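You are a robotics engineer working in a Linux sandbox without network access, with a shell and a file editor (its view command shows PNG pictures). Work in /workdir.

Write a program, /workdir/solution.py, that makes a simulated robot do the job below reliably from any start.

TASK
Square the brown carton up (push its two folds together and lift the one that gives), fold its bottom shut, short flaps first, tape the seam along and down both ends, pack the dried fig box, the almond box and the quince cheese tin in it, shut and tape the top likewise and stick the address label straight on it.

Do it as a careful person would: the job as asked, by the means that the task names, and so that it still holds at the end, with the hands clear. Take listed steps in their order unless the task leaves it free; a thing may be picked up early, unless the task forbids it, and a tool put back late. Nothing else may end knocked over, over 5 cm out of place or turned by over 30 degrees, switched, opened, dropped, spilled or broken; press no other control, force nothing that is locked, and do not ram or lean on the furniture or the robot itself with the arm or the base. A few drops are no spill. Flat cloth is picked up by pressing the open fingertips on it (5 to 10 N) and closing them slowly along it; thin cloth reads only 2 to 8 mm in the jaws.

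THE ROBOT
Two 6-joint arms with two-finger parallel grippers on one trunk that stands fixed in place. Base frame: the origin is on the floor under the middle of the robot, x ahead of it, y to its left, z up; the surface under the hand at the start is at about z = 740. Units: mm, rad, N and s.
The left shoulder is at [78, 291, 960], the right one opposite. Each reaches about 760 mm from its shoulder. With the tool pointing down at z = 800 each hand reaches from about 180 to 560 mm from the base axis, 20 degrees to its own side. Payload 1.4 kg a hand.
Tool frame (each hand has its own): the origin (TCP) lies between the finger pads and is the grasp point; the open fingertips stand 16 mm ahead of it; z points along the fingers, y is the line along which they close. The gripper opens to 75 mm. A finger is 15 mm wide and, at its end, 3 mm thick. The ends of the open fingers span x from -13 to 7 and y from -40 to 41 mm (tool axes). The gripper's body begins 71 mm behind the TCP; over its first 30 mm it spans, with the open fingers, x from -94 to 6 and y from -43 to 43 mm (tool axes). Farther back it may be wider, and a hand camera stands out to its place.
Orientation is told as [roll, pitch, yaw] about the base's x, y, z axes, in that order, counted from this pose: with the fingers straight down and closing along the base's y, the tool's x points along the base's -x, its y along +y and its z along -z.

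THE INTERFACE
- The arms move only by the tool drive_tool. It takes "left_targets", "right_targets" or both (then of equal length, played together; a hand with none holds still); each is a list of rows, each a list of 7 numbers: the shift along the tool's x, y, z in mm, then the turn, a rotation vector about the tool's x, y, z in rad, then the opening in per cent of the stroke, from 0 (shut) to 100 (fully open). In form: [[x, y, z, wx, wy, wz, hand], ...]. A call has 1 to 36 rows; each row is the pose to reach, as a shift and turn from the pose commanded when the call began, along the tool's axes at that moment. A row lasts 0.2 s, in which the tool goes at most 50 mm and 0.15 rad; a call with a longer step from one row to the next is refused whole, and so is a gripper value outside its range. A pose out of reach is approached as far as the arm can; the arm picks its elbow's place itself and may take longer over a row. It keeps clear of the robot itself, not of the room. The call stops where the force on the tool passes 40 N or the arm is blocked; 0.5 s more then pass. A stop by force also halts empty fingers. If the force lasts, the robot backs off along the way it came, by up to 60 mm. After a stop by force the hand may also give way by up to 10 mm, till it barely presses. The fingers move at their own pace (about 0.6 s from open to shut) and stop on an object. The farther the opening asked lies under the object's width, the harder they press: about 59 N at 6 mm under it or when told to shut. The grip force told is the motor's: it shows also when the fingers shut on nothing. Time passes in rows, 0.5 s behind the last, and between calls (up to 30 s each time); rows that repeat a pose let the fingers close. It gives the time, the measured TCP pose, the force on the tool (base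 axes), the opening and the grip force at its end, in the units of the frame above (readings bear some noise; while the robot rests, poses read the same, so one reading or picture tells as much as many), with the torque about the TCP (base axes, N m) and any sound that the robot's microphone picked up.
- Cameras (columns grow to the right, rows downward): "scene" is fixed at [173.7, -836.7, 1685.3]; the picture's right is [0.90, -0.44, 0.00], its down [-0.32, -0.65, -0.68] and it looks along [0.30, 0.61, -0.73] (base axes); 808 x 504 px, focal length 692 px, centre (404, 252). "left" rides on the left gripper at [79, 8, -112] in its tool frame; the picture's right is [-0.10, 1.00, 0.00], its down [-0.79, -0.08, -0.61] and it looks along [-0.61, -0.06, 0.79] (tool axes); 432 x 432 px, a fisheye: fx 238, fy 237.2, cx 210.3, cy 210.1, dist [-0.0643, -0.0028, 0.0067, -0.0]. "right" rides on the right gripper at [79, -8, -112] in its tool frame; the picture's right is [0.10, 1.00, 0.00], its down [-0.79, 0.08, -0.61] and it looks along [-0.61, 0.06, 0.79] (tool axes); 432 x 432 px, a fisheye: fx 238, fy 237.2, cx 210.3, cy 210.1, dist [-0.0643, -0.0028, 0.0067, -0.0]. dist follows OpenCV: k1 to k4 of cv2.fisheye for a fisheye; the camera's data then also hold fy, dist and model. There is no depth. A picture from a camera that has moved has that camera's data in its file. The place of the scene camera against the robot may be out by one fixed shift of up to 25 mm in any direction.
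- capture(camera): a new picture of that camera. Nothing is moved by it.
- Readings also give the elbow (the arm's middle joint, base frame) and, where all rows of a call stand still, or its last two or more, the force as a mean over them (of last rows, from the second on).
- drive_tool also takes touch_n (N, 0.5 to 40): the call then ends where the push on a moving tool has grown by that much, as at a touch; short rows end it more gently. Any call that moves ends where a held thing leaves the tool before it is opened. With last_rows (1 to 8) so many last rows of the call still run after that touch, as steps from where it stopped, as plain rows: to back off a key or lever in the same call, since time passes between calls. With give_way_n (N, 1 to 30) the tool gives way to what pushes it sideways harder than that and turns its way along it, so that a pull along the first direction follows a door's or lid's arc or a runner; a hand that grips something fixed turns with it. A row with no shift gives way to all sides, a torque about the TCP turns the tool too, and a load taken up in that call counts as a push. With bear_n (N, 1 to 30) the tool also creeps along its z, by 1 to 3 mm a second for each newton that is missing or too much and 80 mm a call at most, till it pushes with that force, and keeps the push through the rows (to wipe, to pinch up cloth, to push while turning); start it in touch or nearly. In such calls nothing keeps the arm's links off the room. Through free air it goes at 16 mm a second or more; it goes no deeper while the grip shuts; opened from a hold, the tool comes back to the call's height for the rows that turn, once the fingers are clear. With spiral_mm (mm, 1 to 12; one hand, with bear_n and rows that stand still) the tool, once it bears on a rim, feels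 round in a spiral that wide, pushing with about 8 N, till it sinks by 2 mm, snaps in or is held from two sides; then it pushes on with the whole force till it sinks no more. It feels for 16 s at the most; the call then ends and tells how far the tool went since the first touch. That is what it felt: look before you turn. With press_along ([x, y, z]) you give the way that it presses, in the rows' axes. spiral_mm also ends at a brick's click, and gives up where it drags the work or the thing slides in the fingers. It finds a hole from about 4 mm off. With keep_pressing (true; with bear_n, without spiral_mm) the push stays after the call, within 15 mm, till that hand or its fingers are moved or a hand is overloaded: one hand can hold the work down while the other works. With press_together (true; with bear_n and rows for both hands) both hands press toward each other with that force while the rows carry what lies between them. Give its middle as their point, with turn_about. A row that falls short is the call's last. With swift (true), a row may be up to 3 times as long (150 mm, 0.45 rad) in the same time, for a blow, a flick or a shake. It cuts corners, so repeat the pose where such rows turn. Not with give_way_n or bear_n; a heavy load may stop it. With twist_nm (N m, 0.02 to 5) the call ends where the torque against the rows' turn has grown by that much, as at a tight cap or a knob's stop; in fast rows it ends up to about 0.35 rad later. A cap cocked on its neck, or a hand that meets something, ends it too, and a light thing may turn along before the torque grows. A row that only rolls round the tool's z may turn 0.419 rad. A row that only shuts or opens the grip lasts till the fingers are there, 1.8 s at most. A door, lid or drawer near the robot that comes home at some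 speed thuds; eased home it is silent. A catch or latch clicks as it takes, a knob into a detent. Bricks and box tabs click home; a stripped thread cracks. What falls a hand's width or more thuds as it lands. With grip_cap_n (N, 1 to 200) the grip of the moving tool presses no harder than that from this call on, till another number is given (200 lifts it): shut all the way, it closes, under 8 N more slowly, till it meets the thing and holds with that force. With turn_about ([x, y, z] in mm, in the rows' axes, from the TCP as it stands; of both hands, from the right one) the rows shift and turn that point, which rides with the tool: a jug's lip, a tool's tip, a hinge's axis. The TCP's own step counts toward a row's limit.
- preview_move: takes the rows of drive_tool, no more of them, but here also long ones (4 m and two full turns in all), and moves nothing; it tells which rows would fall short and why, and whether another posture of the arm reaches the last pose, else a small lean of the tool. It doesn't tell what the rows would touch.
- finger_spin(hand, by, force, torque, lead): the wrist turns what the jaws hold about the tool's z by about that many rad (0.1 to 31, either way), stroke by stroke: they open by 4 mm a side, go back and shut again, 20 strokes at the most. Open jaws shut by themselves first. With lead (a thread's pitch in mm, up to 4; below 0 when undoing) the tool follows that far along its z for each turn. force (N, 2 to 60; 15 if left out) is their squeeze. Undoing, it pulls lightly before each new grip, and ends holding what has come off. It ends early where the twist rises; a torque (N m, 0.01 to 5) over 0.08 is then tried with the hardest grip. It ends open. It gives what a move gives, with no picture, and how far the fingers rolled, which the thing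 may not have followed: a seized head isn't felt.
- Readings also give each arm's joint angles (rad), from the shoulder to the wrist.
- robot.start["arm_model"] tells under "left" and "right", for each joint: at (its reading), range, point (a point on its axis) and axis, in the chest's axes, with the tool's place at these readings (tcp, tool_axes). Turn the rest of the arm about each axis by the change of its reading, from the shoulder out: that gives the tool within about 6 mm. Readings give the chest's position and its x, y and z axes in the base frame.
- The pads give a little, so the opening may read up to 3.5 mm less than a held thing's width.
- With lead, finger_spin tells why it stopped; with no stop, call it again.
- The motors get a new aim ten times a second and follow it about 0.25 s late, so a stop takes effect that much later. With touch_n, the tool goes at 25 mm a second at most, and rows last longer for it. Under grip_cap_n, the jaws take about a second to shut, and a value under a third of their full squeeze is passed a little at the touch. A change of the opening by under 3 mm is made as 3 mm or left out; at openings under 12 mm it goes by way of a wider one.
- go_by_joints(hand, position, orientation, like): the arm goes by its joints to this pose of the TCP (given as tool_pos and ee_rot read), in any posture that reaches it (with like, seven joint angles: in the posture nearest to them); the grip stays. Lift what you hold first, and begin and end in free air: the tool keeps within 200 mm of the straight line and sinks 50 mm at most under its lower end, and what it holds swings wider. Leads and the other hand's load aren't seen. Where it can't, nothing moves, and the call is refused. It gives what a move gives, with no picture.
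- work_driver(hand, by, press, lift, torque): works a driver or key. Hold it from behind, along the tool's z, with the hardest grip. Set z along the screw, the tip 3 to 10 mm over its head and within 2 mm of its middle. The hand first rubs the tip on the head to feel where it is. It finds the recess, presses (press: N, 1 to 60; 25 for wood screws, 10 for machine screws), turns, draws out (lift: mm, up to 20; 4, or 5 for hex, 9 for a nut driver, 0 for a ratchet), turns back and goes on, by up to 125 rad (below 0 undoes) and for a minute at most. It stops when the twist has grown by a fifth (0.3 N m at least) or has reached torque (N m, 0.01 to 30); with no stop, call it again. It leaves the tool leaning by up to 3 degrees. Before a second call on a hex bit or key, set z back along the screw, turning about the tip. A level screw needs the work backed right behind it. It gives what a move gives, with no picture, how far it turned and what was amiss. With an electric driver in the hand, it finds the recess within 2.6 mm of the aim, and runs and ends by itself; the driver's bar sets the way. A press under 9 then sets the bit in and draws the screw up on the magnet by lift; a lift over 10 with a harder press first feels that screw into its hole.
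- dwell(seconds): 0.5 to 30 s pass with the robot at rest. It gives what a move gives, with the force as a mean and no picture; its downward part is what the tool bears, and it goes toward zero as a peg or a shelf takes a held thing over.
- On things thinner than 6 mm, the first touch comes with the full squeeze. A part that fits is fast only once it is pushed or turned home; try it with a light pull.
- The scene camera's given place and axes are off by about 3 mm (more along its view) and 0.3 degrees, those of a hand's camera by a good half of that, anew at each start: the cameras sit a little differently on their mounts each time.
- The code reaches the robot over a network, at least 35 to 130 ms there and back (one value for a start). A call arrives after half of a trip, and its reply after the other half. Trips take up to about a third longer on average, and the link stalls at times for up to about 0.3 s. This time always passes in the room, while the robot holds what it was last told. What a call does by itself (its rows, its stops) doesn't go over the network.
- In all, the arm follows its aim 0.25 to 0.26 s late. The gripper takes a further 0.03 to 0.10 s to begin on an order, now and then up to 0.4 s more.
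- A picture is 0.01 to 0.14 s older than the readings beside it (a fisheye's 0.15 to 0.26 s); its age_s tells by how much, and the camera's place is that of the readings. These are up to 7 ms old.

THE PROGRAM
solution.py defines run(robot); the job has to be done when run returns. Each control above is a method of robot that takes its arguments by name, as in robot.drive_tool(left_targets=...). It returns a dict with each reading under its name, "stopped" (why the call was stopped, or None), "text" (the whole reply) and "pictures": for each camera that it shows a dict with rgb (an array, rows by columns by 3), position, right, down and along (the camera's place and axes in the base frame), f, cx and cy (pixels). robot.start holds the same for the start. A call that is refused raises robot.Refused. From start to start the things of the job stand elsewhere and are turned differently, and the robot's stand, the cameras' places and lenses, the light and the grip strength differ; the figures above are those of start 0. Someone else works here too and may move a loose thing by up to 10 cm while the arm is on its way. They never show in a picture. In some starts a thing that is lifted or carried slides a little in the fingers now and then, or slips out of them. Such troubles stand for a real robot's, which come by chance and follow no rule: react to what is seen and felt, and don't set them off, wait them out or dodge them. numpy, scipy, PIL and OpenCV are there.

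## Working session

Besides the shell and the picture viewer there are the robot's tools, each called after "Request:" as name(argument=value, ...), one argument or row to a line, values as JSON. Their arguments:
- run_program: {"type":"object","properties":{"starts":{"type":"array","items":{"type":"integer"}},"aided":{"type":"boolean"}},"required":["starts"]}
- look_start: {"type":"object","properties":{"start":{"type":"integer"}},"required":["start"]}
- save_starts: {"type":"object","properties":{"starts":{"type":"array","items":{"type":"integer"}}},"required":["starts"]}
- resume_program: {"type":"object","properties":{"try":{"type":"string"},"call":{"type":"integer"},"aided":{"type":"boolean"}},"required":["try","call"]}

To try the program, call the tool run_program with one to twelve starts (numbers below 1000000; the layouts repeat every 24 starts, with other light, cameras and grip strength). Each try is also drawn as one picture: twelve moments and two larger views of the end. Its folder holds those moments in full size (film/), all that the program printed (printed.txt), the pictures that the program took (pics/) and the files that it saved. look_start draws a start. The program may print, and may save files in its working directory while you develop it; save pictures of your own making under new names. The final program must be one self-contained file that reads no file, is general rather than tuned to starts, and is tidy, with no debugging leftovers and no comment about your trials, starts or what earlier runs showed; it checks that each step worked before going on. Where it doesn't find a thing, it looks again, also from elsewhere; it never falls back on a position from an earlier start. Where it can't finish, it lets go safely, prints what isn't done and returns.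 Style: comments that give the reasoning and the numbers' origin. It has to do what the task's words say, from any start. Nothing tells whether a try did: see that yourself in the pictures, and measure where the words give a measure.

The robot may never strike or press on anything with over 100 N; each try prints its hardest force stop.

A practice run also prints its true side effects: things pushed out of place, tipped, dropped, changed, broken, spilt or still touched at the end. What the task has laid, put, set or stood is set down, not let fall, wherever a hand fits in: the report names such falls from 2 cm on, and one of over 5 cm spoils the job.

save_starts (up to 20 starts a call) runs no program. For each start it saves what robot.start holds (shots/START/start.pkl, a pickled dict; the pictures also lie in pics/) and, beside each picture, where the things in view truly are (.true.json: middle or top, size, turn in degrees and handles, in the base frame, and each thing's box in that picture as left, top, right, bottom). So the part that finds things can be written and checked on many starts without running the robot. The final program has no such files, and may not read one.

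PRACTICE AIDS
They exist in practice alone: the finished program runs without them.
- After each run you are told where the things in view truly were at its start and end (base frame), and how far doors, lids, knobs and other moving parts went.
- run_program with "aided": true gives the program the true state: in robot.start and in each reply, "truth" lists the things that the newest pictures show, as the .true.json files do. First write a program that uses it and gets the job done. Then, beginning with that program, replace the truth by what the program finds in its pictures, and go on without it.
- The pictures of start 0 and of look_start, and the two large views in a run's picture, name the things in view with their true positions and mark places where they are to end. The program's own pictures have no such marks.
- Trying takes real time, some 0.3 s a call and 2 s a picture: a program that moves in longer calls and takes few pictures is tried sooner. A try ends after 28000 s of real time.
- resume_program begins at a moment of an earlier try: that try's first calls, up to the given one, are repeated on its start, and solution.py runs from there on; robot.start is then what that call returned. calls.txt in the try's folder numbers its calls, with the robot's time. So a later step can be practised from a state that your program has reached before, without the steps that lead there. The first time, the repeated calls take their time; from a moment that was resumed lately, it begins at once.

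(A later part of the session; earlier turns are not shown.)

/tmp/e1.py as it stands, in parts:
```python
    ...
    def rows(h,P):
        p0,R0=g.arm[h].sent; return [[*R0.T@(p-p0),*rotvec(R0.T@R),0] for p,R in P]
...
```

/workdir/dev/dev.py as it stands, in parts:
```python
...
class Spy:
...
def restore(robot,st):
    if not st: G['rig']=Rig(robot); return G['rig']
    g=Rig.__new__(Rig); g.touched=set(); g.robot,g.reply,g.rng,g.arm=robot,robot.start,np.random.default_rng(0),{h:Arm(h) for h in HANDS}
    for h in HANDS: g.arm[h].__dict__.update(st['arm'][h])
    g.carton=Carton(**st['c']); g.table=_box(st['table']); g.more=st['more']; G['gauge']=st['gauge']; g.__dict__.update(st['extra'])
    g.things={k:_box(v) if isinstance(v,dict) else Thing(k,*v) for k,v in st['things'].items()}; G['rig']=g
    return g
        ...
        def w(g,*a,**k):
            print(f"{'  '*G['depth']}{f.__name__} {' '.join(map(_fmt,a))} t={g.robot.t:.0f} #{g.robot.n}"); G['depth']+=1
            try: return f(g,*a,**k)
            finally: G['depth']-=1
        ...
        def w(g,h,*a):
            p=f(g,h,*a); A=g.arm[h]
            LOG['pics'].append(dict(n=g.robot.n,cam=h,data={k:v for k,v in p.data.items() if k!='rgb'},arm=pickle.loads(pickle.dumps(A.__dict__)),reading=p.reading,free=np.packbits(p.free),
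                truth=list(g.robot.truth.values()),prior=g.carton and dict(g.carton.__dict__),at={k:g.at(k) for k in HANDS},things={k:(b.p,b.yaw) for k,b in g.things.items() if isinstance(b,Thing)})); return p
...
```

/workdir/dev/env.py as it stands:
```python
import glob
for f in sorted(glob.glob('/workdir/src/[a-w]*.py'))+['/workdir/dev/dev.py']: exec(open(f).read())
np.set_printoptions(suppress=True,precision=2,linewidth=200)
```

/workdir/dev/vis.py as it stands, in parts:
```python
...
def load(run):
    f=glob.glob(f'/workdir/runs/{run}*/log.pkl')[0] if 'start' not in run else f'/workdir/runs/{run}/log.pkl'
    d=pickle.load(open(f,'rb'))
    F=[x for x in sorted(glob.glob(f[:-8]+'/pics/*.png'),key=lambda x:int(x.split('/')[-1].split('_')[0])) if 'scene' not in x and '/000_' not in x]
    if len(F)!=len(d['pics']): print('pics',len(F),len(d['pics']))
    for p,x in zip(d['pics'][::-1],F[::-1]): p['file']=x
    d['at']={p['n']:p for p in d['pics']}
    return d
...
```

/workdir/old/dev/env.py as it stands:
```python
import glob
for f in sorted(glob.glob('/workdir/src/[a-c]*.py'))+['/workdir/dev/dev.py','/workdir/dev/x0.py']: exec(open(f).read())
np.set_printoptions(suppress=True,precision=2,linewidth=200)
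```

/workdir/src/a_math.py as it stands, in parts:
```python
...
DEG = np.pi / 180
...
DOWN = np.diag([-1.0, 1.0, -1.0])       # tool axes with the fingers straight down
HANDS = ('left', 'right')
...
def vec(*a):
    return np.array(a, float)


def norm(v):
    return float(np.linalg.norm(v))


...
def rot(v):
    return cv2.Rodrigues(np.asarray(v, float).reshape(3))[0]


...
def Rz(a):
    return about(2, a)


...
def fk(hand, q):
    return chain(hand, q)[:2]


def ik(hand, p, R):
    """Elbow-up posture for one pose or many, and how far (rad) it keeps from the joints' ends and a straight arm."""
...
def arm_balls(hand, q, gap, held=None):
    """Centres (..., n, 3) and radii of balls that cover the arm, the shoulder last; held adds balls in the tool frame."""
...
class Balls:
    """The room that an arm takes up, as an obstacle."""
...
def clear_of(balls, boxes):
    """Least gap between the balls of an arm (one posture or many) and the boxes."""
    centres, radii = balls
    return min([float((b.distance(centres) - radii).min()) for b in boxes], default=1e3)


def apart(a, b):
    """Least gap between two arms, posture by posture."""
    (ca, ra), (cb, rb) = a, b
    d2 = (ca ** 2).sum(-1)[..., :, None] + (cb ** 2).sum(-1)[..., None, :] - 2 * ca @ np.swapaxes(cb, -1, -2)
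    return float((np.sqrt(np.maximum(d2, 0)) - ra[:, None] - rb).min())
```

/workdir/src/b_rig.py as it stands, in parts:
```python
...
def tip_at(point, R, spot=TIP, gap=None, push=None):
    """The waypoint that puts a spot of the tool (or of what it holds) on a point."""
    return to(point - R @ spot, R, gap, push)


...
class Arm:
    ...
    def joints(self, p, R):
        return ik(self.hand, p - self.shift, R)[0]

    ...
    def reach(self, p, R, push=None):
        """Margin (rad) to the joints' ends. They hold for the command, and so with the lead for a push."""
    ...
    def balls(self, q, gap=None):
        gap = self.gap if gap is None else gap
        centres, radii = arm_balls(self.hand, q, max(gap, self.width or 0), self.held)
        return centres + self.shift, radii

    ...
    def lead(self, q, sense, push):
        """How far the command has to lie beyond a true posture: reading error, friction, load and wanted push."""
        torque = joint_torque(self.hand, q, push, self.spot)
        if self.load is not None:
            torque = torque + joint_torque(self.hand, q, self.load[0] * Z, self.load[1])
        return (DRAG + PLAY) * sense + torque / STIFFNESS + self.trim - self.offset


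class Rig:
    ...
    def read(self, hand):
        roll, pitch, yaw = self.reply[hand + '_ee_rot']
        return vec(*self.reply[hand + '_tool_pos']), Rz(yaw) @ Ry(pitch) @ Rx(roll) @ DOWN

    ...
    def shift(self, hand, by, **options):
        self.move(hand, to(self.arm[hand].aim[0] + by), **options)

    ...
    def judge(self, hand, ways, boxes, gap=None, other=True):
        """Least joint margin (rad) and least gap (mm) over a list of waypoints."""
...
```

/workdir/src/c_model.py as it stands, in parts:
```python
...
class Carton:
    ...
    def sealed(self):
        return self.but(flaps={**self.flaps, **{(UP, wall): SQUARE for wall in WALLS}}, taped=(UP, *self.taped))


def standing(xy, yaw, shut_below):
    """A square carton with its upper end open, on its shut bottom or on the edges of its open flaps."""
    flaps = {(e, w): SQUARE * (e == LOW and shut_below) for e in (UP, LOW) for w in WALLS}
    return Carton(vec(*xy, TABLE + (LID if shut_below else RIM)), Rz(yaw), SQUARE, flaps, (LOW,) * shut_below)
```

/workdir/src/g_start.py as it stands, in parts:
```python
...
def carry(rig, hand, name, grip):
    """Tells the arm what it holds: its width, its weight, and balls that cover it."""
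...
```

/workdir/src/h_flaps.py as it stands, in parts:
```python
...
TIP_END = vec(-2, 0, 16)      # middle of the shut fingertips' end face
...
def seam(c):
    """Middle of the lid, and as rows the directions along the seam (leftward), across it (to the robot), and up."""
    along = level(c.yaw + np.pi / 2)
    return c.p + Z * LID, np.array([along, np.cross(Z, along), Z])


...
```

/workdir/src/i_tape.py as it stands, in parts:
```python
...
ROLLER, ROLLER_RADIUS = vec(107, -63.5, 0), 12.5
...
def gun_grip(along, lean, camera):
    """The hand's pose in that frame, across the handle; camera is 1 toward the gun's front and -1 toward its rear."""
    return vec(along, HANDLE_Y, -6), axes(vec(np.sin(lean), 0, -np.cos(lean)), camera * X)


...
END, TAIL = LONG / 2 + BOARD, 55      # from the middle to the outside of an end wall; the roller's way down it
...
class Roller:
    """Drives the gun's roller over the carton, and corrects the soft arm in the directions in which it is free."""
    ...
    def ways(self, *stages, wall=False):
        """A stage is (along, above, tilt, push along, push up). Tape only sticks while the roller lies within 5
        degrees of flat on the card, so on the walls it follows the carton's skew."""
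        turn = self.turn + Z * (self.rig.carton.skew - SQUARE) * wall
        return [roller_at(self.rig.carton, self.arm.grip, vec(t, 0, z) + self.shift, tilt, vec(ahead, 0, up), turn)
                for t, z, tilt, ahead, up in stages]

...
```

```bash
cd /workdir && cat /tmp/a.py; cat dev/dev.py
```

```text
exec(open('/workdir/dev/vis.py').read())
np.set_printoptions(precision=2,suppress=True,linewidth=200)
class R0: pass
d=pickle.load(open('runs/064_start7/log.pkl','rb')); st=pickle.loads([m for m in d['marks'] if m[0]=='blong'][0][2])
rb=R0(); rb.start={}; g=restore(rb,st); print({h:(g.arm[h].shift,g.arm[h].offset/DEG) for h in HANDS})
r=ROLLER_RADIUS
for place in ((vec(442,-80),7*DEG),):
  g.carton=standing(*place,False).sealed(); carry(g,'right','gun',gun_grip(-80,-14*DEG,1)); L=g.arm['left']; L.spot=TIP_END
  path=Roller(g).ways((END - 14, r, STEEP, 1, -5), (END + r + 10, 0, STEEP, 0, 0), (END + r - 8, -TAIL, STEEP, -4.5, 0),(END + r + 25, -TAIL, STEEP, 0, 0))
  for w in path: print(np.round(chain('right',g.arm['right'].joints(w[0],w[1]))[2][2:5]).astype(int).tolist(),np.round(w[0]))
  sw=g.arm['right'].swept(path); middle,(along,across,_)=seam(g.carton)
  def way(at,ac,back,aside,roll,height=0.,down=0.):
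    return tip_at(middle + along * at + across * ac + Z * height, rot(vec(aside, back, 0)) @ Rz(roll) @ DOWN,TIP_END, 0, -down * Z)
  for ac in (60,30,-30,-60):
    for at in (-90,-50,0,50,85):
        best=(-1e3,)
        for back,aside,roll in product(range(-32,33,8),range(-32,33,8),range(-150,181,30)):
            if np.hypot(back,aside)>33: continue
            o=(at,ac,back*DEG,aside*DEG,roll*DEG); W=[way(*o,25),way(*o,0,13)]
            re=L.reach(np.array([w[0] for w in W]),np.array([w[1] for w in W]),np.array([w[3] for w in W]))
            if re<.12: continue
            c=g.judge('left',W+[L.told(way(*o,-2,13))],sw,0,False)[1]
            best=max(best,(c,re,back,aside,roll))
        print(ac,at,np.round(best,2))


# ================= dev only
import pickle, contextlib, time as _time
CAL6={'left': {'off': [0.003, 0.01336, -0.00106, 0.05125, 0.0129, -0.01617], 'base': [13.87, 1.57, 0.2], 'eye': [-0.78425, 0.1867, -1.87198, -0.00441, -0.00619, 0.00025]}, 'right': {'off': [0.01306, 0.00241, -0.00057, -0.0752, 0.02708, 0.02859], 'base': [-16.36, -1.68, 5.19], 'eye': [-0.72112, 0.49226, 0.93442, -0.00329, -0.0062, 0.00042]}}
KNOWN={'arm_model','stopped','text','time','chest position','chest axes','pictures','truth','taken','stops so far'}
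LOG=dict(log=[],pics=[],marks=[])
def things(t):
    if isinstance(t,dict): t=t.get('things',t)
    return {x['name']:x for x in t or []}
OCREASE={'front':55.5,'back':55.5,'left':52.,'right':52.}; OWALLS=('front','left','back','right'); OEND={'bottom':-1,'top':1}
class OldCarton:
    """Frame: x from the bottom to the top, y along the front wall toward the left wall, z from front to back.

    The origin is where the middle will be once it is square, fixed to the front wall.
    """

    def __init__(self, p, R, skew=np.pi / 2, flaps=None):
        self.p, self.R, self.skew = p, R, skew
        self.flaps = dict(flaps or {(e, w): 0.0 for e in OEND for w in OWALLS})

    def copy(self, **change):
        twin = OldCarton(self.p, self.R, self.skew, self.flaps)
        twin.__dict__.update(change)
        return twin

    def place(self, x, y, z):
        return self.p + self.R @ vec(x, y, z)

    def wall(self, name):
        """Middle, direction along it, outward normal and length of a wall, in the base frame."""
        rise = vec(0, -np.cos(self.skew), np.sin(self.skew))
        a, b = vec(0, LONG / 2, -SHORT / 2), vec(0, -LONG / 2, -SHORT / 2)
        start, end = {'front': (b, a), 'left': (a, a + rise * SHORT), 'back': (a + rise * SHORT, b + rise * SHORT),
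                      'right': (b + rise * SHORT, b)}[name]
        along = unit(end - start)
        out = np.cross(along, X)
        return self.p + self.R @ ((start + end + out * BOARD) / 2), self.R @ along, self.R @ out, norm(end - start)

    def hinge(self, end, name):
        """Middle of a flap's crease, the flap's direction when open, and the wall's outward normal."""
        middle, _, out, _ = self.wall(name)
        up = self.R[:, 0] * OEND[end]
        return middle + up * OCREASE[name], up, out

    def on_flap(self, end, name, angle, radius, lift=0.0):
        """A point at this radius from the crease, `lift` off the flap's outer face, with the flap at this angle."""
        crease, up, out = self.hinge(end, name)
        c, s = np.cos(angle), np.sin(angle)
        return crease + (up * c - out * s) * radius + (out * c + up * s) * (lift + BOARD / 2)

    def panels(self):
        """The twelve boards as boxes: first axis away from the carton's middle, second along the wall."""
        boxes = {}
        for name in OWALLS:
            middle, along, out, length = self.wall(name)
            boxes[name] = Box(middle, np.column_stack([self.R[:, 0], along, out]), (2 * OCREASE[name], length, BOARD))
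            for end in OEND:
                crease, up, _ = self.hinge(end, name)
                c, s = np.cos(self.flaps[end, name]), np.sin(self.flaps[end, name])
                R = np.column_stack([up * c - out * s, along, out * c + up * s])
                boxes[end, name] = Box(crease + R[:, 0] * FLAP / 2, R, (FLAP, length - 6, BOARD))
        return boxes

    def boxes(self):
        return list(self.panels().values())

def old_carton(T):
    c=OldCarton(np.zeros(3),np.eye(3)); c.known=set()
    for w in ('right','left','back'):
        t=T.get(f'brown carton {w} wall')
        if t: c.skew=(180-t['now'] if w=='back' else t['now'])*DEG
    A=[];B=[]
    for e in OEND:
        for w in OWALLS:
            t=T.get(f'brown carton {w} {e} flap')
            if t:
                c.known.add((e,w)); c.flaps[e,w]=t['now']*DEG; A+=[c.hinge(e,w)[0],c.panels()[e,w].centre]; B+=[t['pivot'],t['centre']]
    for w in OWALLS[1:]:
        t=T.get(f'brown carton {w} wall')
        if t: A.append(c.wall(w)[0]); B.append(t['centre'])
    if len(A)<4: return None
    A=np.array(A);B=np.array(B,float); r,_=Rotation.align_vectors(B-B.mean(0),A-A.mean(0)); c.R=r.as_matrix(); c.p=B.mean(0)-c.R@A.mean(0)
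    return c
def true_carton(T,like=None):
    "new-frame carton; labelled as near to `like` as can be"
    o=old_carton(T or {})
    if o is None: return None
    L=like.R if like else (np.eye(3) if abs(o.R[2,0])>.7 else Ry(-np.pi/2))
    Rs=[np.column_stack([np.cross(o.R[:,1]*sy,o.R[:,0]*sz),o.R[:,1]*sy,o.R[:,0]*sz]) for sy in(1,-1) for sz in(1,-1)]
    R=max(Rs,key=lambda R:np.trace(L.T@R)); f,b=o.wall('front')[0],o.wall('back')[0]; d=R.T@(b-f); d*=np.sign(d[0])
    c=Carton((f+b)/2,R,np.arctan2(d[0]-BOARD,-d[1]),like.flaps if like else None); c.known=set()
    for w in WALLS:
        ow=min(OWALLS,key=lambda k:norm(o.wall(k)[0]-c.wall(w)[0]))
        for e in (UP,LOW):
            oe='top' if (o.R[:,0]@R[:,2])*e>0 else 'bottom'
            if (oe,ow) in o.known: c.flaps[e,w]=o.flaps[oe,ow]; c.known.add((e,w))
    known=c.known; del c.known; true_carton.known=known
    return c
def tell(c,known=None,low=True):
    if c is None: return '-'
    f=lambda e:' '.join(f"{w[0]}{c.flaps[e,w]/DEG:.0f}" if known is None or (e,w) in known else w[0]+'?' for w in WALLS)
    tilt=np.arccos(np.clip(c.R[2,2],-1,1))/DEG
    return f"c={np.round(c.p).astype(int)} yaw {c.yaw/DEG:.1f} skew {c.skew/DEG:.0f}"+(f" tilt {tilt:.0f}" if tilt>1.5 else '')+f" UP {f(UP)}"+(f" LOW {f(LOW)}" if low else '')
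def brief(t,like=None):
    c=true_carton(things(t),like); return tell(c,true_carton.known if c else None)
NAMES={'fig':'dried fig box','almond':'almond box','tin':'quince cheese tin','label':'address label','gun':'red tape gun','leaflet':'leaflet'}
def gun_truth(T):
    t=T['red tape gun']; R=Rz(t['yaw']*DEG); return vec(*t['centre'])+R@vec(36.5,10.5,0),R
def truepose(T,n):
    t=T.get(NAMES[n])
    if not t: return None
    if n=='gun': p,R=gun_truth(T); return p,heading(R[:,0])
    a=t['yaw']*DEG+(SQUARE if n in('label','leaflet') else 0); p=vec(*t['centre'])
    if n=='leaflet': p=p-level(a)*96.5; p[2]=741
    return p,a
class Spy:
    """wraps the robot: logs every call"""
    def __init__(s,robot): s.robot=robot; s.start=robot.start; s.Refused=robot.Refused; s.n=0; s.truth={}; s.t=0
    def __getattr__(s,name):
        def call(**kw):
            r=getattr(s.robot,name)(**kw); s.n+=1; s.t=r.get('time',s.t)
            LOG['log'].append(dict(name=name,n=s.n,r={k:v for k,v in r.items() if k not in('pictures','truth','text')},kw={k:v for k,v in kw.items() if 'targets' not in k}))
            for k in r:
                if (k not in KNOWN and not k.startswith(('left','right','stopped'))) or 'short' in k or 'out of reach' in k:
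                    if r[k] not in('rip','rip, rip'): print(f'   >> #{s.n} t={s.t:.0f}',k,':',str(r[k])[:160])
            if r.get('stopped'): print(f'   STOP #{s.n}',r['stopped'][:110])
            if name=='capture': s.truth=things(r.get('truth'))
            return r
        return call
G=dict(gauge=np.zeros(3),depth=0,rig=None,quiet=False)
def show(g,h,tag=''):
    p,R=g.at(h); a=g.arm[h]; c,Q=a.aim; s=a.spot
    print(f"   {tag:8s} {h[0]} spot {np.round(p+R@s)} err {np.round(p+R@s-c-Q@s,1)} {np.round(rotvec(R@Q.T)/DEG,1)} w {g.opening(h)}")
def keep(g,name,more=None):
    st=pickle.dumps(dict(arm={h:g.arm[h].__dict__ for h in HANDS},c=g.carton and g.carton.__dict__,table=g.table.__dict__,
        things={k:(b.p,b.yaw) if isinstance(b,Thing) else b.__dict__ for k,b in g.things.items()},more=more,gauge=G['gauge'],extra={k:getattr(g,k) for k in getattr(g,'KEEP',())}))
    LOG['marks'].append((name,g.robot.n,st)); print(f'== mark {name} call {g.robot.n} t={g.reply["time"]:.0f} cpu {_time.process_time():.0f}')
def _box(d): return Box(d['centre'],d['R'],d['half']*2)
def restore(robot,st):
    if not st: G['rig']=Rig(robot); return G['rig']
    g=Rig.__new__(Rig); g.touched=set(); g.robot,g.reply,g.rng,g.arm=robot,robot.start,np.random.default_rng(0),{h:Arm(h) for h in HANDS}
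    for h in HANDS: g.arm[h].__dict__.update(st['arm'][h])
    g.carton=Carton(**st['c']); g.table=_box(st['table']); g.more=st['more']; G['gauge']=st['gauge']; g.__dict__.update(st['extra'])
    g.things={k:_box(v) if isinstance(v,dict) else Thing(k,*v) for k,v in st['things'].items()}; G['rig']=g
    return g
def _fmt(a):
    if isinstance(a,Thing): return f'{a.name}@{np.round(a.p[:2]).astype(int)}{a.yaw/DEG:.0f}'
    if isinstance(a,Carton): return f'carton@{np.round(a.p[:2]).astype(int)}'
    if isinstance(a,(list,tuple)): return '('+' '.join(map(_fmt,a))+')' if len(a)<7 else '..'
    if isinstance(a,np.ndarray): return str(np.round(a).astype(int)) if a.ndim==1 else 'R'
    if isinstance(a,float): return f'{a/DEG:.0f}d' if abs(a)<3.3 else f'{a:.0f}'
    return str(a) if isinstance(a,(str,int,np.integer)) else '.'
def hooks():
    N=globals()
    def patch(name,make): N[name]=make(N[name])
    def traced(f):
        def w(g,*a,**k):
            print(f"{'  '*G['depth']}{f.__name__} {' '.join(map(_fmt,a))} t={g.robot.t:.0f} #{g.robot.n}"); G['depth']+=1
            try: return f(g,*a,**k)
            finally: G['depth']-=1
        return w
    for n in TRACED:
        if n in N: patch(n,traced)
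    def _snap(f):
        def w(g,h,*a):
            p=f(g,h,*a); A=g.arm[h]
            LOG['pics'].append(dict(n=g.robot.n,cam=h,data={k:v for k,v in p.data.items() if k!='rgb'},arm=pickle.loads(pickle.dumps(A.__dict__)),reading=p.reading,free=np.packbits(p.free),
                truth=list(g.robot.truth.values()),prior=g.carton and dict(g.carton.__dict__),at={k:g.at(k) for k in HANDS},things={k:(b.p,b.yaw) for k,b in g.things.items() if isinstance(b,Thing)})); return p
        return w
    def _in(f):
        def w(p,c,*a):
            fit=f(p,c,*a); g=G['rig']; t=true_carton(g.robot.truth,fit.carton if fit else c); kn=true_carton.known if t else None
            txt=f'     [#{g.robot.n} {p.hand[0]}] '+(f'{tell(fit.carton,None,False)} m{fit.matched:.0f} s{fit.share:.2f}' if fit else 'NO FIT')
            if t and fit:
                k=fit.carton; txt+=f" | err {np.round(k.p-t.p-G['gauge']).astype(int)} {np.round(rotvec(k.R@t.R.T)/DEG,1)} sk{(k.skew-t.skew)/DEG:.0f} "+' '.join(f'{(k.flaps[UP,w]-t.flaps[UP,w])/DEG:.0f}' if (UP,w) in kn else '?' for w in WALLS)
            elif t: txt+=' | true '+tell(t,kn)
            print(txt); return fit
        return w
    def _look(f):
        def w(g,h):
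            T=set(g.touched); k=f(g,h); t=true_carton(g.robot.truth,k)
            if T and t: print('      =>',' '.join(f"{x} {k.flaps[UP,x]/DEG:.0f} (true {t.flaps[UP,x]/DEG:.0f})" for x in T))
            return k
        return w
    def _locate(f):
        def w(P,n,*a):
            r=f(P,n,*a); g=G['rig']; t=truepose(g.robot.truth,n)
            if len(P)==1 or not r: print(f'     [#{g.robot.n}]',_fmt(r) if r else n+' NONE',*(['err',np.round(r.p-t[0]-G['gauge'],1),round(wrap(r.yaw-t[1],np.pi)/DEG*(n!='tin'),1)] if r and t else []))
            return r
        return w
    def _survey(f):
        def w(g):
            f(g); T={}
            for p in LOG['pics']: T.update(things(p['truth']))
            t=true_carton(T,g.carton)
            if t: G['gauge']=(g.carton.p-t.p)*vec(1,1,0)
            print('   gauge',np.round(G['gauge']),'carton',_fmt(g.carton),round(g.carton.yaw/DEG),'table x>%.0f y %.0f..%.0f'%(g.table.centre[0]-g.table.half[0],g.table.centre[1]-g.table.half[1],g.table.centre[1]+g.table.half[1]),' '.join(map(_fmt,g.things.values())))
        return w
    def _choose(f):
        def w(g,h,*a,**k):
            r=f(g,h,*a,**k)
            if r[0]<.95 or not G['quiet']: print(f"{'  '*G['depth']} choose {h[0]} {r[0]:.2f} {_fmt(r[1])}")
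            return r
        return w
    def _recover(f):
        def w(g):
            import sys; print('  !!RETRY',str(sys.exc_info()[1])[:120]); f(g)
        return w
    if not DRY: patch('snap',_snap); patch('carton_in',_in); patch('carton_near',_in); patch('locate',_locate); patch('look',_look); patch('survey',_survey)
    def _go(f):
        def w(g,*a,**k):
            import sys
            f(g,*a,**k); fr=sys._getframe(1)
            while fr.f_code.co_name in('move','shift','roll','grip_flap','leave_flap','w'): fr=fr.f_back
            if fr.f_code.co_name in PEEK and not DRY:
                g.robot.capture(camera='scene'); t=true_carton(g.robot.truth,g.carton); s=''
                for h in HANDS:
                    if k.get(h) is not None:
                        s+=f' {h[0]} miss {np.round(g.miss(h),1)} {np.round(rotvec(g.at(h)[1]@g.arm[h].aim[1].T)/DEG).astype(int)} w{g.opening(h):.0f}'
                        if t: s+=f" rel {np.round(Rz(-t.yaw)@(g.point(h,g.arm[h].spot)-G['gauge']-t.p),1)}"
                print(f'      .{fr.f_lineno} #{g.robot.n}',tell(t,true_carton.known if t else None,False),'|'+s)
        return w
    Rig.go=_go(Rig.go)
    def _play(f):
        def w(g,rows):
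            import sys
            f(g,rows); fr=sys._getframe(1); who=[]
            while fr and len(who)<5: who.append(fr.f_code.co_name); fr=fr.f_back
            for h in rows:
                a=g.arm[h]; LOG.setdefault('plays',[]).append(dict(n=g.robot.n,h=h,who=who,sent=ik(h,*a.sent)[0],read=ik(h,*g.read(h))[0],sense=a.sense.copy(),trim=a.trim.copy(),push=a.push.copy(),load=a.load,miss=g.miss(h),width=a.width))
        return w
    Rig.play=_play(Rig.play)
    patch('recover',_recover); Rig.choose=_choose(Rig.choose)
TRACED='survey park_gun set_aside take put drag taped square stand_up shift_open crease overbend bend_long hold_shut hold_beside tape lay_tape tumble pack stick_label return_gun search'.split()
DRY=False
def run(robot):
    np.set_printoptions(suppress=True,precision=2,linewidth=200); cv2.setNumThreads(1)
    spy=Spy(robot); spy.n=N0; hooks()
    with open('log.txt','w') as f, contextlib.redirect_stdout(f):
        try: exp(restore(spy,pickle.loads(ST) if ST else None))
        except Exception:
            import traceback; print(''.join(traceback.format_exc().splitlines(True)[-7:]))
        finally: print(f'END t={spy.t:.0f} calls {spy.n} cpu {_time.process_time():.0f}'); pickle.dump(LOG,open('log.pkl','wb'))
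```

```bash
cd /workdir && export OMP_NUM_THREADS=1 && cat > /tmp/a.py <<'E'
exec(open('/workdir/dev/vis.py').read())
np.set_printoptions(precision=2,suppress=True,linewidth=200)
class R0: pass
d=pickle.load(open('runs/064_start7/log.pkl','rb')); st=pickle.loads([m for m in d['marks'] if m[0]=='blong'][0][2])
rb=R0(); rb.start={}; g=restore(rb,st)
for h in HANDS: g.arm[h].offset[:]=0; g.arm[h].shift[:]=0
r=ROLLER_RADIUS
def cmd(h,w):
    a=g.arm[h]; q=a.joints(w[0],w[1]); return q+a.lead(q,np.zeros(6),w[3])
for place,shut in (((vec(442,-80),7*DEG),False),((vec(455,-97),4*DEG),True)):
 for T in (75,85,95,105):
  T=T*DEG
  g.carton=standing(*place,shut).sealed(); carry(g,'right','gun',gun_grip(-80,-14*DEG,1)); L=g.arm['left']; L.spot=TIP_END; A=g.arm['right']
  path=Roller(g).ways((END - 14, r, min(T,85*DEG), 1, -5), (END + r + 3, 0, min(T,90*DEG), 0, 0), (END+r-6,-22,T,-1.5,0),(END + r - 8, -TAIL, T, -4.5, 0),(END + r + 18, -TAIL, T, 0, 0))
  re=[A.reach(w[0],w[1],w[3]) for w in path]; tb=[g.judge('right',[w],[],22,False)[1] for w in path]
  q=np.array([cmd('right',w) for w in path]); 
  out=[]
  for k0 in (0,1,2):
    sw=Balls(*arm_balls('right',q[k0:],22)); tr=Balls(*A.balls(np.array([A.joints(w[0],w[1]) for w in path[k0:]]),22))
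    middle,(along,across,_)=seam(g.carton)
    def way(at,ac,back,aside,roll,height=0.,down=0.):
        return tip_at(middle + along * at + across * ac + Z * height, rot(vec(aside, back, 0)) @ Rz(roll) @ DOWN,TIP_END, 0, -down * Z)
    best=(-1e3,)
    for at,back,aside,roll in product((-50,0,50),range(-32,1,8),range(-24,17,8),range(-150,181,30)):
        if np.hypot(back,aside)>33: continue
        o=(at,58,back*DEG,aside*DEG,roll*DEG); W=[way(*o,25),way(*o,0,13)]
        if L.reach(np.array([w[0] for w in W]),np.array([w[1] for w in W]),np.array([w[3] for w in W]))<.12: continue
        ql=np.array([cmd('left',w) for w in W]); qt=np.array([L.joints(w[0],w[1]) for w in W])
        c=clear_of(arm_balls('left',ql,0),[sw]); c2=clear_of(L.balls(qt,0),[tr])
        best=max(best,(min(c-20,c2-10),c,c2,at,back,aside,roll))
    out.append(np.round(best).astype(int).tolist())
  print(place[0],round(T/DEG),'reach',np.round(re,2),'table',np.round(tb),*out)
E
python3 /tmp/a.py
```

```text
[442. -80.] 75 reach [0.57 0.54 0.52 0.48 0.53] table [85. 72. 52. 25. 24.] [5, 25, 30, 50, -32, 0, 0] [5, 25, 30, 50, -32, 0, 0] [8, 28, 46, 0, -8, -24, -150]
[442. -80.] 85 reach [0.57 0.54 0.52 0.47 0.52] table [60. 47. 29.  7.  5.] [14, 34, 31, 0, -24, -16, 30] [14, 34, 53, 0, -8, -24, -150] [21, 41, 40, 0, -24, -16, 0]
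[442. -80.] 95 reach [0.57 0.49 0.43 0.42 0.43] table [60. 35.  9.  0. -3.] [19, 39, 31, 0, -24, -16, 30] [21, 41, 52, 0, -24, -16, 30] [33, 53, 61, 0, -24, -8, 30]
[442. -80.] 105 reach [0.57 0.49 0.31 0.32 0.31] table [ 60.  35.   0.  -7. -10.] [19, 39, 31, 0, -24, -16, 30] [21, 41, 53, 0, -24, -16, 30] [48, 68, 85, 0, 0, -24, -150]
[455. -97.] 75 reach [0.49 0.54 0.5  0.46 0.53] table [39. 32. 26. 17. 16.] [14, 34, 49, 0, -16, -16, 0] [14, 34, 56, 0, -16, -16, 0] [22, 42, 48, 0, -8, -16, 30]
[455. -97.] 85 reach [0.53 0.54 0.52 0.47 0.52] table [27. 25. 17. 10.  6.] [23, 48, 33, 0, -8, -24, 0] [28, 48, 59, 0, -8, -24, 0] [32, 52, 61, 0, -8, -16, 30]
[455. -97.] 95 reach [0.53 0.49 0.43 0.42 0.42] table [27. 19. 10.  6. -2.] [23, 47, 33, 0, -8, -24, 0] [36, 57, 46, 0, -8, -16, 30] [43, 63, 70, 0, 0, -24, 0]
[455. -97.] 105 reach [0.53 0.49 0.31 0.32 0.3 ] table [ 27.  19.   8. -12. -12.] [20, 40, 38, 0, -16, -8, 30] [36, 57, 46, 0, -8, -16, 30] [49, 69, 76, -50, -8, -24, 30]
```

```bash
cd /workdir && export OMP_NUM_THREADS=1 && cat > /tmp/g.py <<'E'
exec(open('/workdir/dev/vis.py').read())
import glob
np.set_printoptions(precision=2,suppress=True,linewidth=200)
for f in sorted(glob.glob('runs/06[3-9]*/log.pkl')+glob.glob('runs/07*/log.pkl')):
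    d=pickle.load(open(f,'rb'))
    if 'plays' not in d: continue
    last={}; rows=[]
    for p in d['plays']:
        last[p['h']]=p
        if len(last)==2:
            a=arm_balls('left',last['left']['sent'],0); b=arm_balls('right',last['right']['sent'],22)
            c=apart(a,b); cr=apart(arm_balls('left',last['left']['read'],0),arm_balls('right',last['right']['read'],22))
            if c<45:
                D=np.linalg.norm(a[0][:,None]-b[0],axis=-1)-a[1][:,None]-b[1]; i,j=np.unravel_index(D.argmin(),D.shape); n=len(a[1])
                rows.append(f"#{p['n']}{p['h'][0]} {c:.0f}/{cr:.0f}({i-n},{j-n})")
    print(f,*rows)
    for e in d['log']:
        for k,v in e['r'].items():
            if 'out of reach' in k: print('    FAIL',e['n'],k,str(v)[:200])
E
python3 /tmp/g.py
```

```text
runs/063_start0/log.pkl #265l 31/38(-4,-13) #266l 32/38(-4,-13) #267l 31/38(-4,-13) #268l 23/38(-4,-13) #269r 21/36(-4,-13) #270r 25/50(-8,-8) #271r 29/51(-8,-8) #272r 27/50(-4,-10) #273r 27/51(-4,-10) #274r 33/60(-8,-8) #275r 43/60(-8,-8) #276r 41/62(-32,-14) #277r 39/70(-32,-14)
runs/063_start4/log.pkl
runs/063_start7/log.pkl #247l 26/31(-4,-10) #248l 25/31(-4,-10) #249l 30/32(-4,-10) #250l 17/33(-4,-10) #251r 10/30(-4,-10) #252r 22/37(-4,-10) #253r 21/37(-4,-10) #254r 24/38(-4,-10) #255r 25/37(-4,-10) #256r 25/37(-4,-10) #257r 25/37(-4,-10) #258r 22/36(-4,-10) #259r 18/35(-4,-10) #260r 35/51(-4,-10) #261r 41/55(-4,-10) #262r 42/61(-4,-10) #264r 43/51(-3,-10)
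runs/064_start1/log.pkl #319l 43/54(-34,-58) #325l 34/42(-4,-13) #326l 33/40(-4,-13) #327l 38/40(-4,-13) #328l 26/43(-4,-13) #329r 21/38(-4,-13) #330r 21/42(-8,-8) #331r 24/42(-8,-8) #332r 25/41(-4,-13) #333r 26/45(-4,-13) #334r 31/49(-9,-7) #335r 32/54(-9,-7) #336r 29/55(-9,-7) #337r 37/53(-9,-6) #339l 36/31(-14,-5) #347l 22/-5(-14,-16) #352l -48/-58(-13,-5) #357l 13/-17(-14,-73) #448l 43/48(-4,-13) #449l 45/48(-4,-13) #450l 36/45(-9,-8) #451l 19/42(-9,-8) #452r 19/42(-9,-8) #453r 13/41(-9,-8) #454r 16/42(-9,-8) #455r 19/44(-8,-8) #456r 24/46(-9,-8) #457r 24/49(-9,-7) #461r 26/46(-4,-13) #513l 38/44(-4,-13) #514l 37/42(-4,-13) #515l 34/40(-4,-13) #516l 15/40(-5,-13) #519r 40/42(-4,-13) #529l 44/56(-14,-25) #572l 34/40(-4,-13) #573l 34/40(-4,-13) #574l 32/37(-4,-13) #586l 37/36(-14,-6) #590l 38/39(-14,-13)
    FAIL 458 right hand out of reach, approached as far as the arm can row 2 (row 2: the arm would meet the other arm; short by 5.0 mm and 0.017 rad)
    FAIL 517 right hand out of reach, approached as far as the arm can row 2 (row 2: the arm would meet the other arm; short by 9.0 mm and 0.035 rad)
    FAIL 575 left hand out of reach, approached as far as the arm can row 7 (row 7: the arm would meet the other arm; short by 4.0 mm and 0.017 rad)
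    FAIL 576 left hand out of reach, approached as far as the arm can row 12 (row 12: the arm would meet the other arm; short by 7.0 mm and 0.0 rad)
    FAIL 577 right hand out of reach, approached as far as the arm can row 1 (row 1: the arm would meet the other arm; short by 13.0 mm and 0.017 rad)
    FAIL 579 right hand out of reach, approached as far as the arm can row 8 (row 8: the arm would meet the other arm; short by 12.0 mm and 0.0 rad)
runs/064_start4/log.pkl
runs/064_start7/log.pkl #100r 38/23(-10,-14) #276l 43/51(-34,-23) #283l 21/30(-4,-13) #284l 19/27(-4,-13) #285l 18/27(-4,-13) #288r -43/-16(-5,-13) #293l 43/46(-5,-13)
    FAIL 286 left hand out of reach, approached as far as the arm can row 7 (row 7: the arm would meet the other arm; short by 5.0 mm and 0.017 rad)
    FAIL 287 left hand out of reach, approached as far as the arm can row 12 (row 12: the arm would meet the other arm; short by 10.0 mm and 0.017 rad)
    FAIL 289 left hand out of reach, approached as far as the arm can row 2 (row 2: the arm would meet the other arm; short by 10.0 mm and 0.017 rad)
    FAIL 290 right hand out of reach, approached as far as the arm can row 3 (row 3: the arm would meet the other arm; short by 7.0 mm and 0.0 rad)
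    FAIL 297 left hand out of reach, approached as far as the arm can row 9 (row 9: the arm would meet the other arm; short by 14.0 mm and 0.14 rad)
runs/065_start4/log.pkl
    FAIL 75 right hand out of reach, approached as far as the arm can row 10 (row 10: joint 4 at its end (1 is at the shoulder); short by 16.0 mm and 0.07 rad)
runs/066_start4/log.pkl
runs/067_start4/log.pkl
runs/068_start4/log.pkl
runs/069_start4/log.pkl
runs/070_start4/log.pkl
```

```bash
cd /workdir && export OMP_NUM_THREADS=1 && cat > /tmp/a.py <<'E'
exec(open('/workdir/dev/vis.py').read())
import sys
np.set_printoptions(precision=2,suppress=True,linewidth=200)
class R0: pass
d=pickle.load(open('runs/064_start7/log.pkl','rb')); st=pickle.loads([m for m in d['marks'] if m[0]=='blong'][0][2])
rb=R0(); rb.start={}; g=restore(rb,st)
for h in HANDS: g.arm[h].offset[:]=0; g.arm[h].shift[:]=0
r=ROLLER_RADIUS; L=g.arm['left']; L.spot=TIP_END; A=g.arm['right']
def cmd(h,w):
    a=g.arm[h]; q=a.joints(w[0],w[1]); return q+a.lead(q,np.zeros(6),w[3])
shut=int(sys.argv[1])
for x,y,yaw in product((442,457,472) if not shut else (450,465,480),(-100,-80,-60),(4,10)):
  g.carton=standing(vec(x,y),yaw*DEG,shut).sealed(); middle,(along,across,_)=seam(g.carton)
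  def way(at,ac,back,aside,roll,height=0.,down=0.):
        return tip_at(middle + along * at + across * ac + Z * height, rot(vec(aside, back, 0)) @ Rz(roll) @ DOWN,TIP_END, 0, -down * Z)
  O=[]
  for at,back,aside,roll in product((-40,0,40),range(-32,1,8),range(-24,9,8),(-150,-30,0,30,60)):
        if np.hypot(back,aside)>33: continue
        o=(at,58,back*DEG,aside*DEG,roll*DEG); W=[way(*o,25),way(*o,0,12)]
        if L.reach(np.array([w[0] for w in W]),np.array([w[1] for w in W]),np.array([w[3] for w in W]))<.12: continue
        O.append((arm_balls('left',np.array([cmd('left',w) for w in W]),0),L.balls(np.array([L.joints(w[0],w[1]) for w in W]),0)))
  s=''
  for lean in (-14,-6):
   carry(g,'right','gun',gun_grip(-80,lean*DEG,1))
   rw=Roller(g).ways((-END-r-30,-TAIL,0,0,0),(-END-r+9,-TAIL,0,5.5,0))
   rr=min(ik('right',*fk('right',cmd('right',w)))[1] for w in rw); s+=f' | lean {lean} rw {rr:.2f} {g.judge("right",rw,[],22,False)[1]:.0f}:'
   for T in (75,85):
    T=T*DEG
    path=Roller(g).ways((END - 14, r, min(T,85*DEG), 1, -5), (END + r + 3, 0, min(T,90*DEG), 0, 0), (END+r-6,-22,T,-1.5,0),(END + r - 8, -TAIL, T, -4.5, 0),(END + r + 18, -TAIL, T, 0, 0))
    re=min(A.reach(w[0],w[1],w[3]) for w in path); tb=g.judge('right',path,[],22,False)[1]
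    if re<0: s+=' -'; continue
    sw=Balls(*arm_balls('right',np.array([cmd('right',w) for w in path]),22)); tr=Balls(*A.balls(np.array([A.joints(w[0],w[1]) for w in path]),22))
    best=max([min(clear_of(a,[sw]),clear_of(b,[tr])+10) for a,b in O],default=-99)
    s+=f' [{re:.2f} st {tb:.0f} g {best:.0f}]'
  print(x,y,yaw,len(O),s)
E
python3 /tmp/a.py 0 > /tmp/o0 & python3 /tmp/a.py 1 > /tmp/o1; wait; cat /tmp/o0; echo; cat /tmp/o1
```

```text
442 -100 4 141  | lean -14 rw 0.15 110: [0.46 st 32 g 28] [0.45 st 17 g 37] | lean -6 rw 0.42 120: [0.30 st 40 g 25] [0.30 st 20 g 38]
442 -100 10 134  | lean -14 rw 0.14 116: [0.48 st 16 g 20] [0.50 st -7 g 32] | lean -6 rw 0.47 120: [0.37 st 24 g 18] [0.36 st -5 g 26]
442 -80 4 176  | lean -14 rw 0.13 110: [0.44 st 33 g 28] [0.44 st 18 g 38] | lean -6 rw 0.42 120: [0.29 st 41 g 31] [0.28 st 21 g 39]
442 -80 10 164  | lean -14 rw 0.14 116: [0.51 st 16 g 20] [0.50 st -6 g 29] | lean -6 rw 0.48 120: [0.36 st 24 g 17] [0.35 st -5 g 29]
442 -60 4 204  | lean -14 rw 0.12 111: [0.43 st 34 g 30] [0.35 st 19 g 43] | lean -6 rw 0.43 120: [0.21 st 41 g 34] -
442 -60 10 195  | lean -14 rw 0.14 117: [0.50 st 17 g 19] [0.49 st -6 g 31] | lean -6 rw 0.47 120: [0.35 st 25 g 22] [0.34 st -4 g 30]
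457 -100 4 134  | lean -14 rw 0.14 115: [0.48 st 43 g 28] [0.48 st 30 g 38] | lean -6 rw 0.47 120: [0.33 st 50 g 28] [0.32 st 32 g 39]
457 -100 10 122  | lean -14 rw 0.13 120: [0.50 st 23 g 21] [0.52 st 4 g 31] | lean -6 rw 0.47 120: [0.40 st 30 g 17] [0.39 st 5 g 30]
457 -80 4 159  | lean -14 rw 0.13 115: [0.47 st 43 g 32] [0.46 st 31 g 42] | lean -6 rw 0.46 120: [0.32 st 50 g 33] [0.23 st 33 g 43]
457 -80 10 152  | lean -14 rw 0.14 120: [0.54 st 24 g 20] [0.53 st 4 g 30] | lean -6 rw 0.47 120: [0.38 st 31 g 22] [0.37 st 5 g 37]
457 -60 4 194  | lean -14 rw 0.11 116: [0.43 st 44 g 36] [0.28 st 31 g 45] | lean -6 rw 0.45 120: [0.11 st 38 g 38] -
457 -60 10 180  | lean -14 rw 0.13 120: [0.53 st 24 g 23] [0.52 st 5 g 37] | lean -6 rw 0.46 120: [0.37 st 31 g 28] [0.36 st 6 g 40]
472 -100 4 114  | lean -14 rw 0.13 120: [0.51 st 54 g 27] [0.50 st 43 g 38] | lean -6 rw 0.46 120: [0.36 st 60 g 27] [0.35 st 44 g 38]
472 -100 10 107  | lean -14 rw 0.14 120: [0.52 st 32 g 19] [0.53 st 15 g 30] | lean -6 rw 0.46 120: [0.42 st 38 g 23] [0.41 st 16 g 34]
472 -80 4 152  | lean -14 rw 0.12 120: [0.49 st 55 g 31] [0.45 st 42 g 43] | lean -6 rw 0.45 120: [0.33 st 52 g 34] [0.13 st 31 g 43]
472 -80 10 135  | lean -14 rw 0.14 120: [0.57 st 33 g 24] [0.53 st 16 g 34] | lean -6 rw 0.46 120: [0.41 st 39 g 28] [0.40 st 17 g 39]
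472 -60 4 169  | lean -14 rw 0.11 120: [0.37 st 51 g 39] [0.19 st 34 g 49] | lean -6 rw 0.44 120: - -
472 -60 10 163  | lean -14 rw 0.14 120: [0.55 st 33 g 29] [0.53 st 17 g 41] | lean -6 rw 0.45 120: [0.40 st 39 g 32] [0.34 st 17 g 42]

450 -100 4 211  | lean -14 rw -0.36 -1000: [0.44 st 12 g 34] [0.47 st 3 g 44] | lean -6 rw 0.02 47: [0.32 st 13 g 39] [0.31 st 2 g 44]
450 -100 10 197  | lean -14 rw -0.31 -1000: [0.33 st -12 g 32] [0.37 st -16 g 41] | lean -6 rw 0.04 47: [0.38 st -10 g 32] [0.37 st -18 g 42]
450 -80 4 238  | lean -14 rw -0.36 -1000: [0.46 st 12 g 41] [0.41 st 1 g 48] | lean -6 rw 0.01 47: [0.31 st 13 g 46] [0.08 st -4 g 48]
450 -80 10 231  | lean -14 rw -0.31 -1000: [0.40 st -13 g 37] [0.45 st -18 g 46] | lean -6 rw 0.04 47: [0.37 st -11 g 31] [0.36 st -22 g 42]
450 -60 4 263  | lean -14 rw -0.36 -1000: [0.38 st 9 g 47] [0.14 st -3 g 54] | lean -6 rw 0.01 47: [0.04 st 7 g 46] -
450 -60 10 255  | lean -14 rw -0.31 -1000: [0.47 st -13 g 35] [0.51 st -21 g 46] | lean -6 rw 0.04 47: [0.36 st -12 g 33] [0.29 st -25 g 45]
465 -100 4 193  | lean -14 rw -0.33 -1000: [0.47 st 24 g 35] [0.49 st 14 g 45] | lean -6 rw 0.03 47: [0.34 st 25 g 39] [0.31 st 13 g 47]
465 -100 10 182  | lean -14 rw -0.28 -1000: [0.35 st -1 g 32] [0.40 st -7 g 41] | lean -6 rw 0.06 47: [0.41 st 0 g 34] [0.40 st -9 g 42]
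465 -80 4 227  | lean -14 rw -0.33 -1000: [0.48 st 22 g 42] [0.35 st 13 g 48] | lean -6 rw 0.03 47: [0.29 st 22 g 46] -
465 -80 10 220  | lean -14 rw -0.28 -1000: [0.42 st -1 g 38] [0.47 st -9 g 48] | lean -6 rw 0.06 47: [0.40 st -0 g 39] [0.39 st -12 g 47]
465 -60 4 253  | lean -14 rw -0.33 -1000: [0.31 st 18 g 47] [0.02 st -8 g 53] | lean -6 rw 0.02 47: - -
465 -60 10 241  | lean -14 rw -0.28 -1000: [0.50 st -1 g 40] [0.49 st -11 g 50] | lean -6 rw 0.05 47: [0.38 st -1 g 40] [0.22 st -14 g 51]
480 -100 4 176  | lean -14 rw -0.30 -1000: [0.50 st 34 g 36] [0.49 st 25 g 45] | lean -6 rw 0.04 47: [0.37 st 35 g 40] [0.22 st 17 g 47]
480 -100 10 169  | lean -14 rw -0.25 -1000: [0.38 st 11 g 33] [0.42 st 4 g 41] | lean -6 rw 0.08 47: [0.44 st 12 g 35] [0.43 st 1 g 44]
480 -80 4 212  | lean -14 rw -0.30 -1000: [0.46 st 31 g 44] [0.27 st 18 g 49] | lean -6 rw 0.04 47: [0.20 st 25 g 46] -
480 -80 10 194  | lean -14 rw -0.25 -1000: [0.45 st 11 g 39] [0.50 st 2 g 49] | lean -6 rw 0.08 47: [0.42 st 11 g 41] [0.41 st -1 g 50]
480 -60 4 235  | lean -14 rw -0.29 -1000: [0.22 st 23 g 47] - | lean -6 rw 0.04 47: - -
480 -60 10 229  | lean -14 rw -0.25 -1000: [0.53 st 11 g 40] [0.43 st 0 g 50] | lean -6 rw 0.07 47: [0.39 st 11 g 43] [0.14 st -3 g 54]
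```

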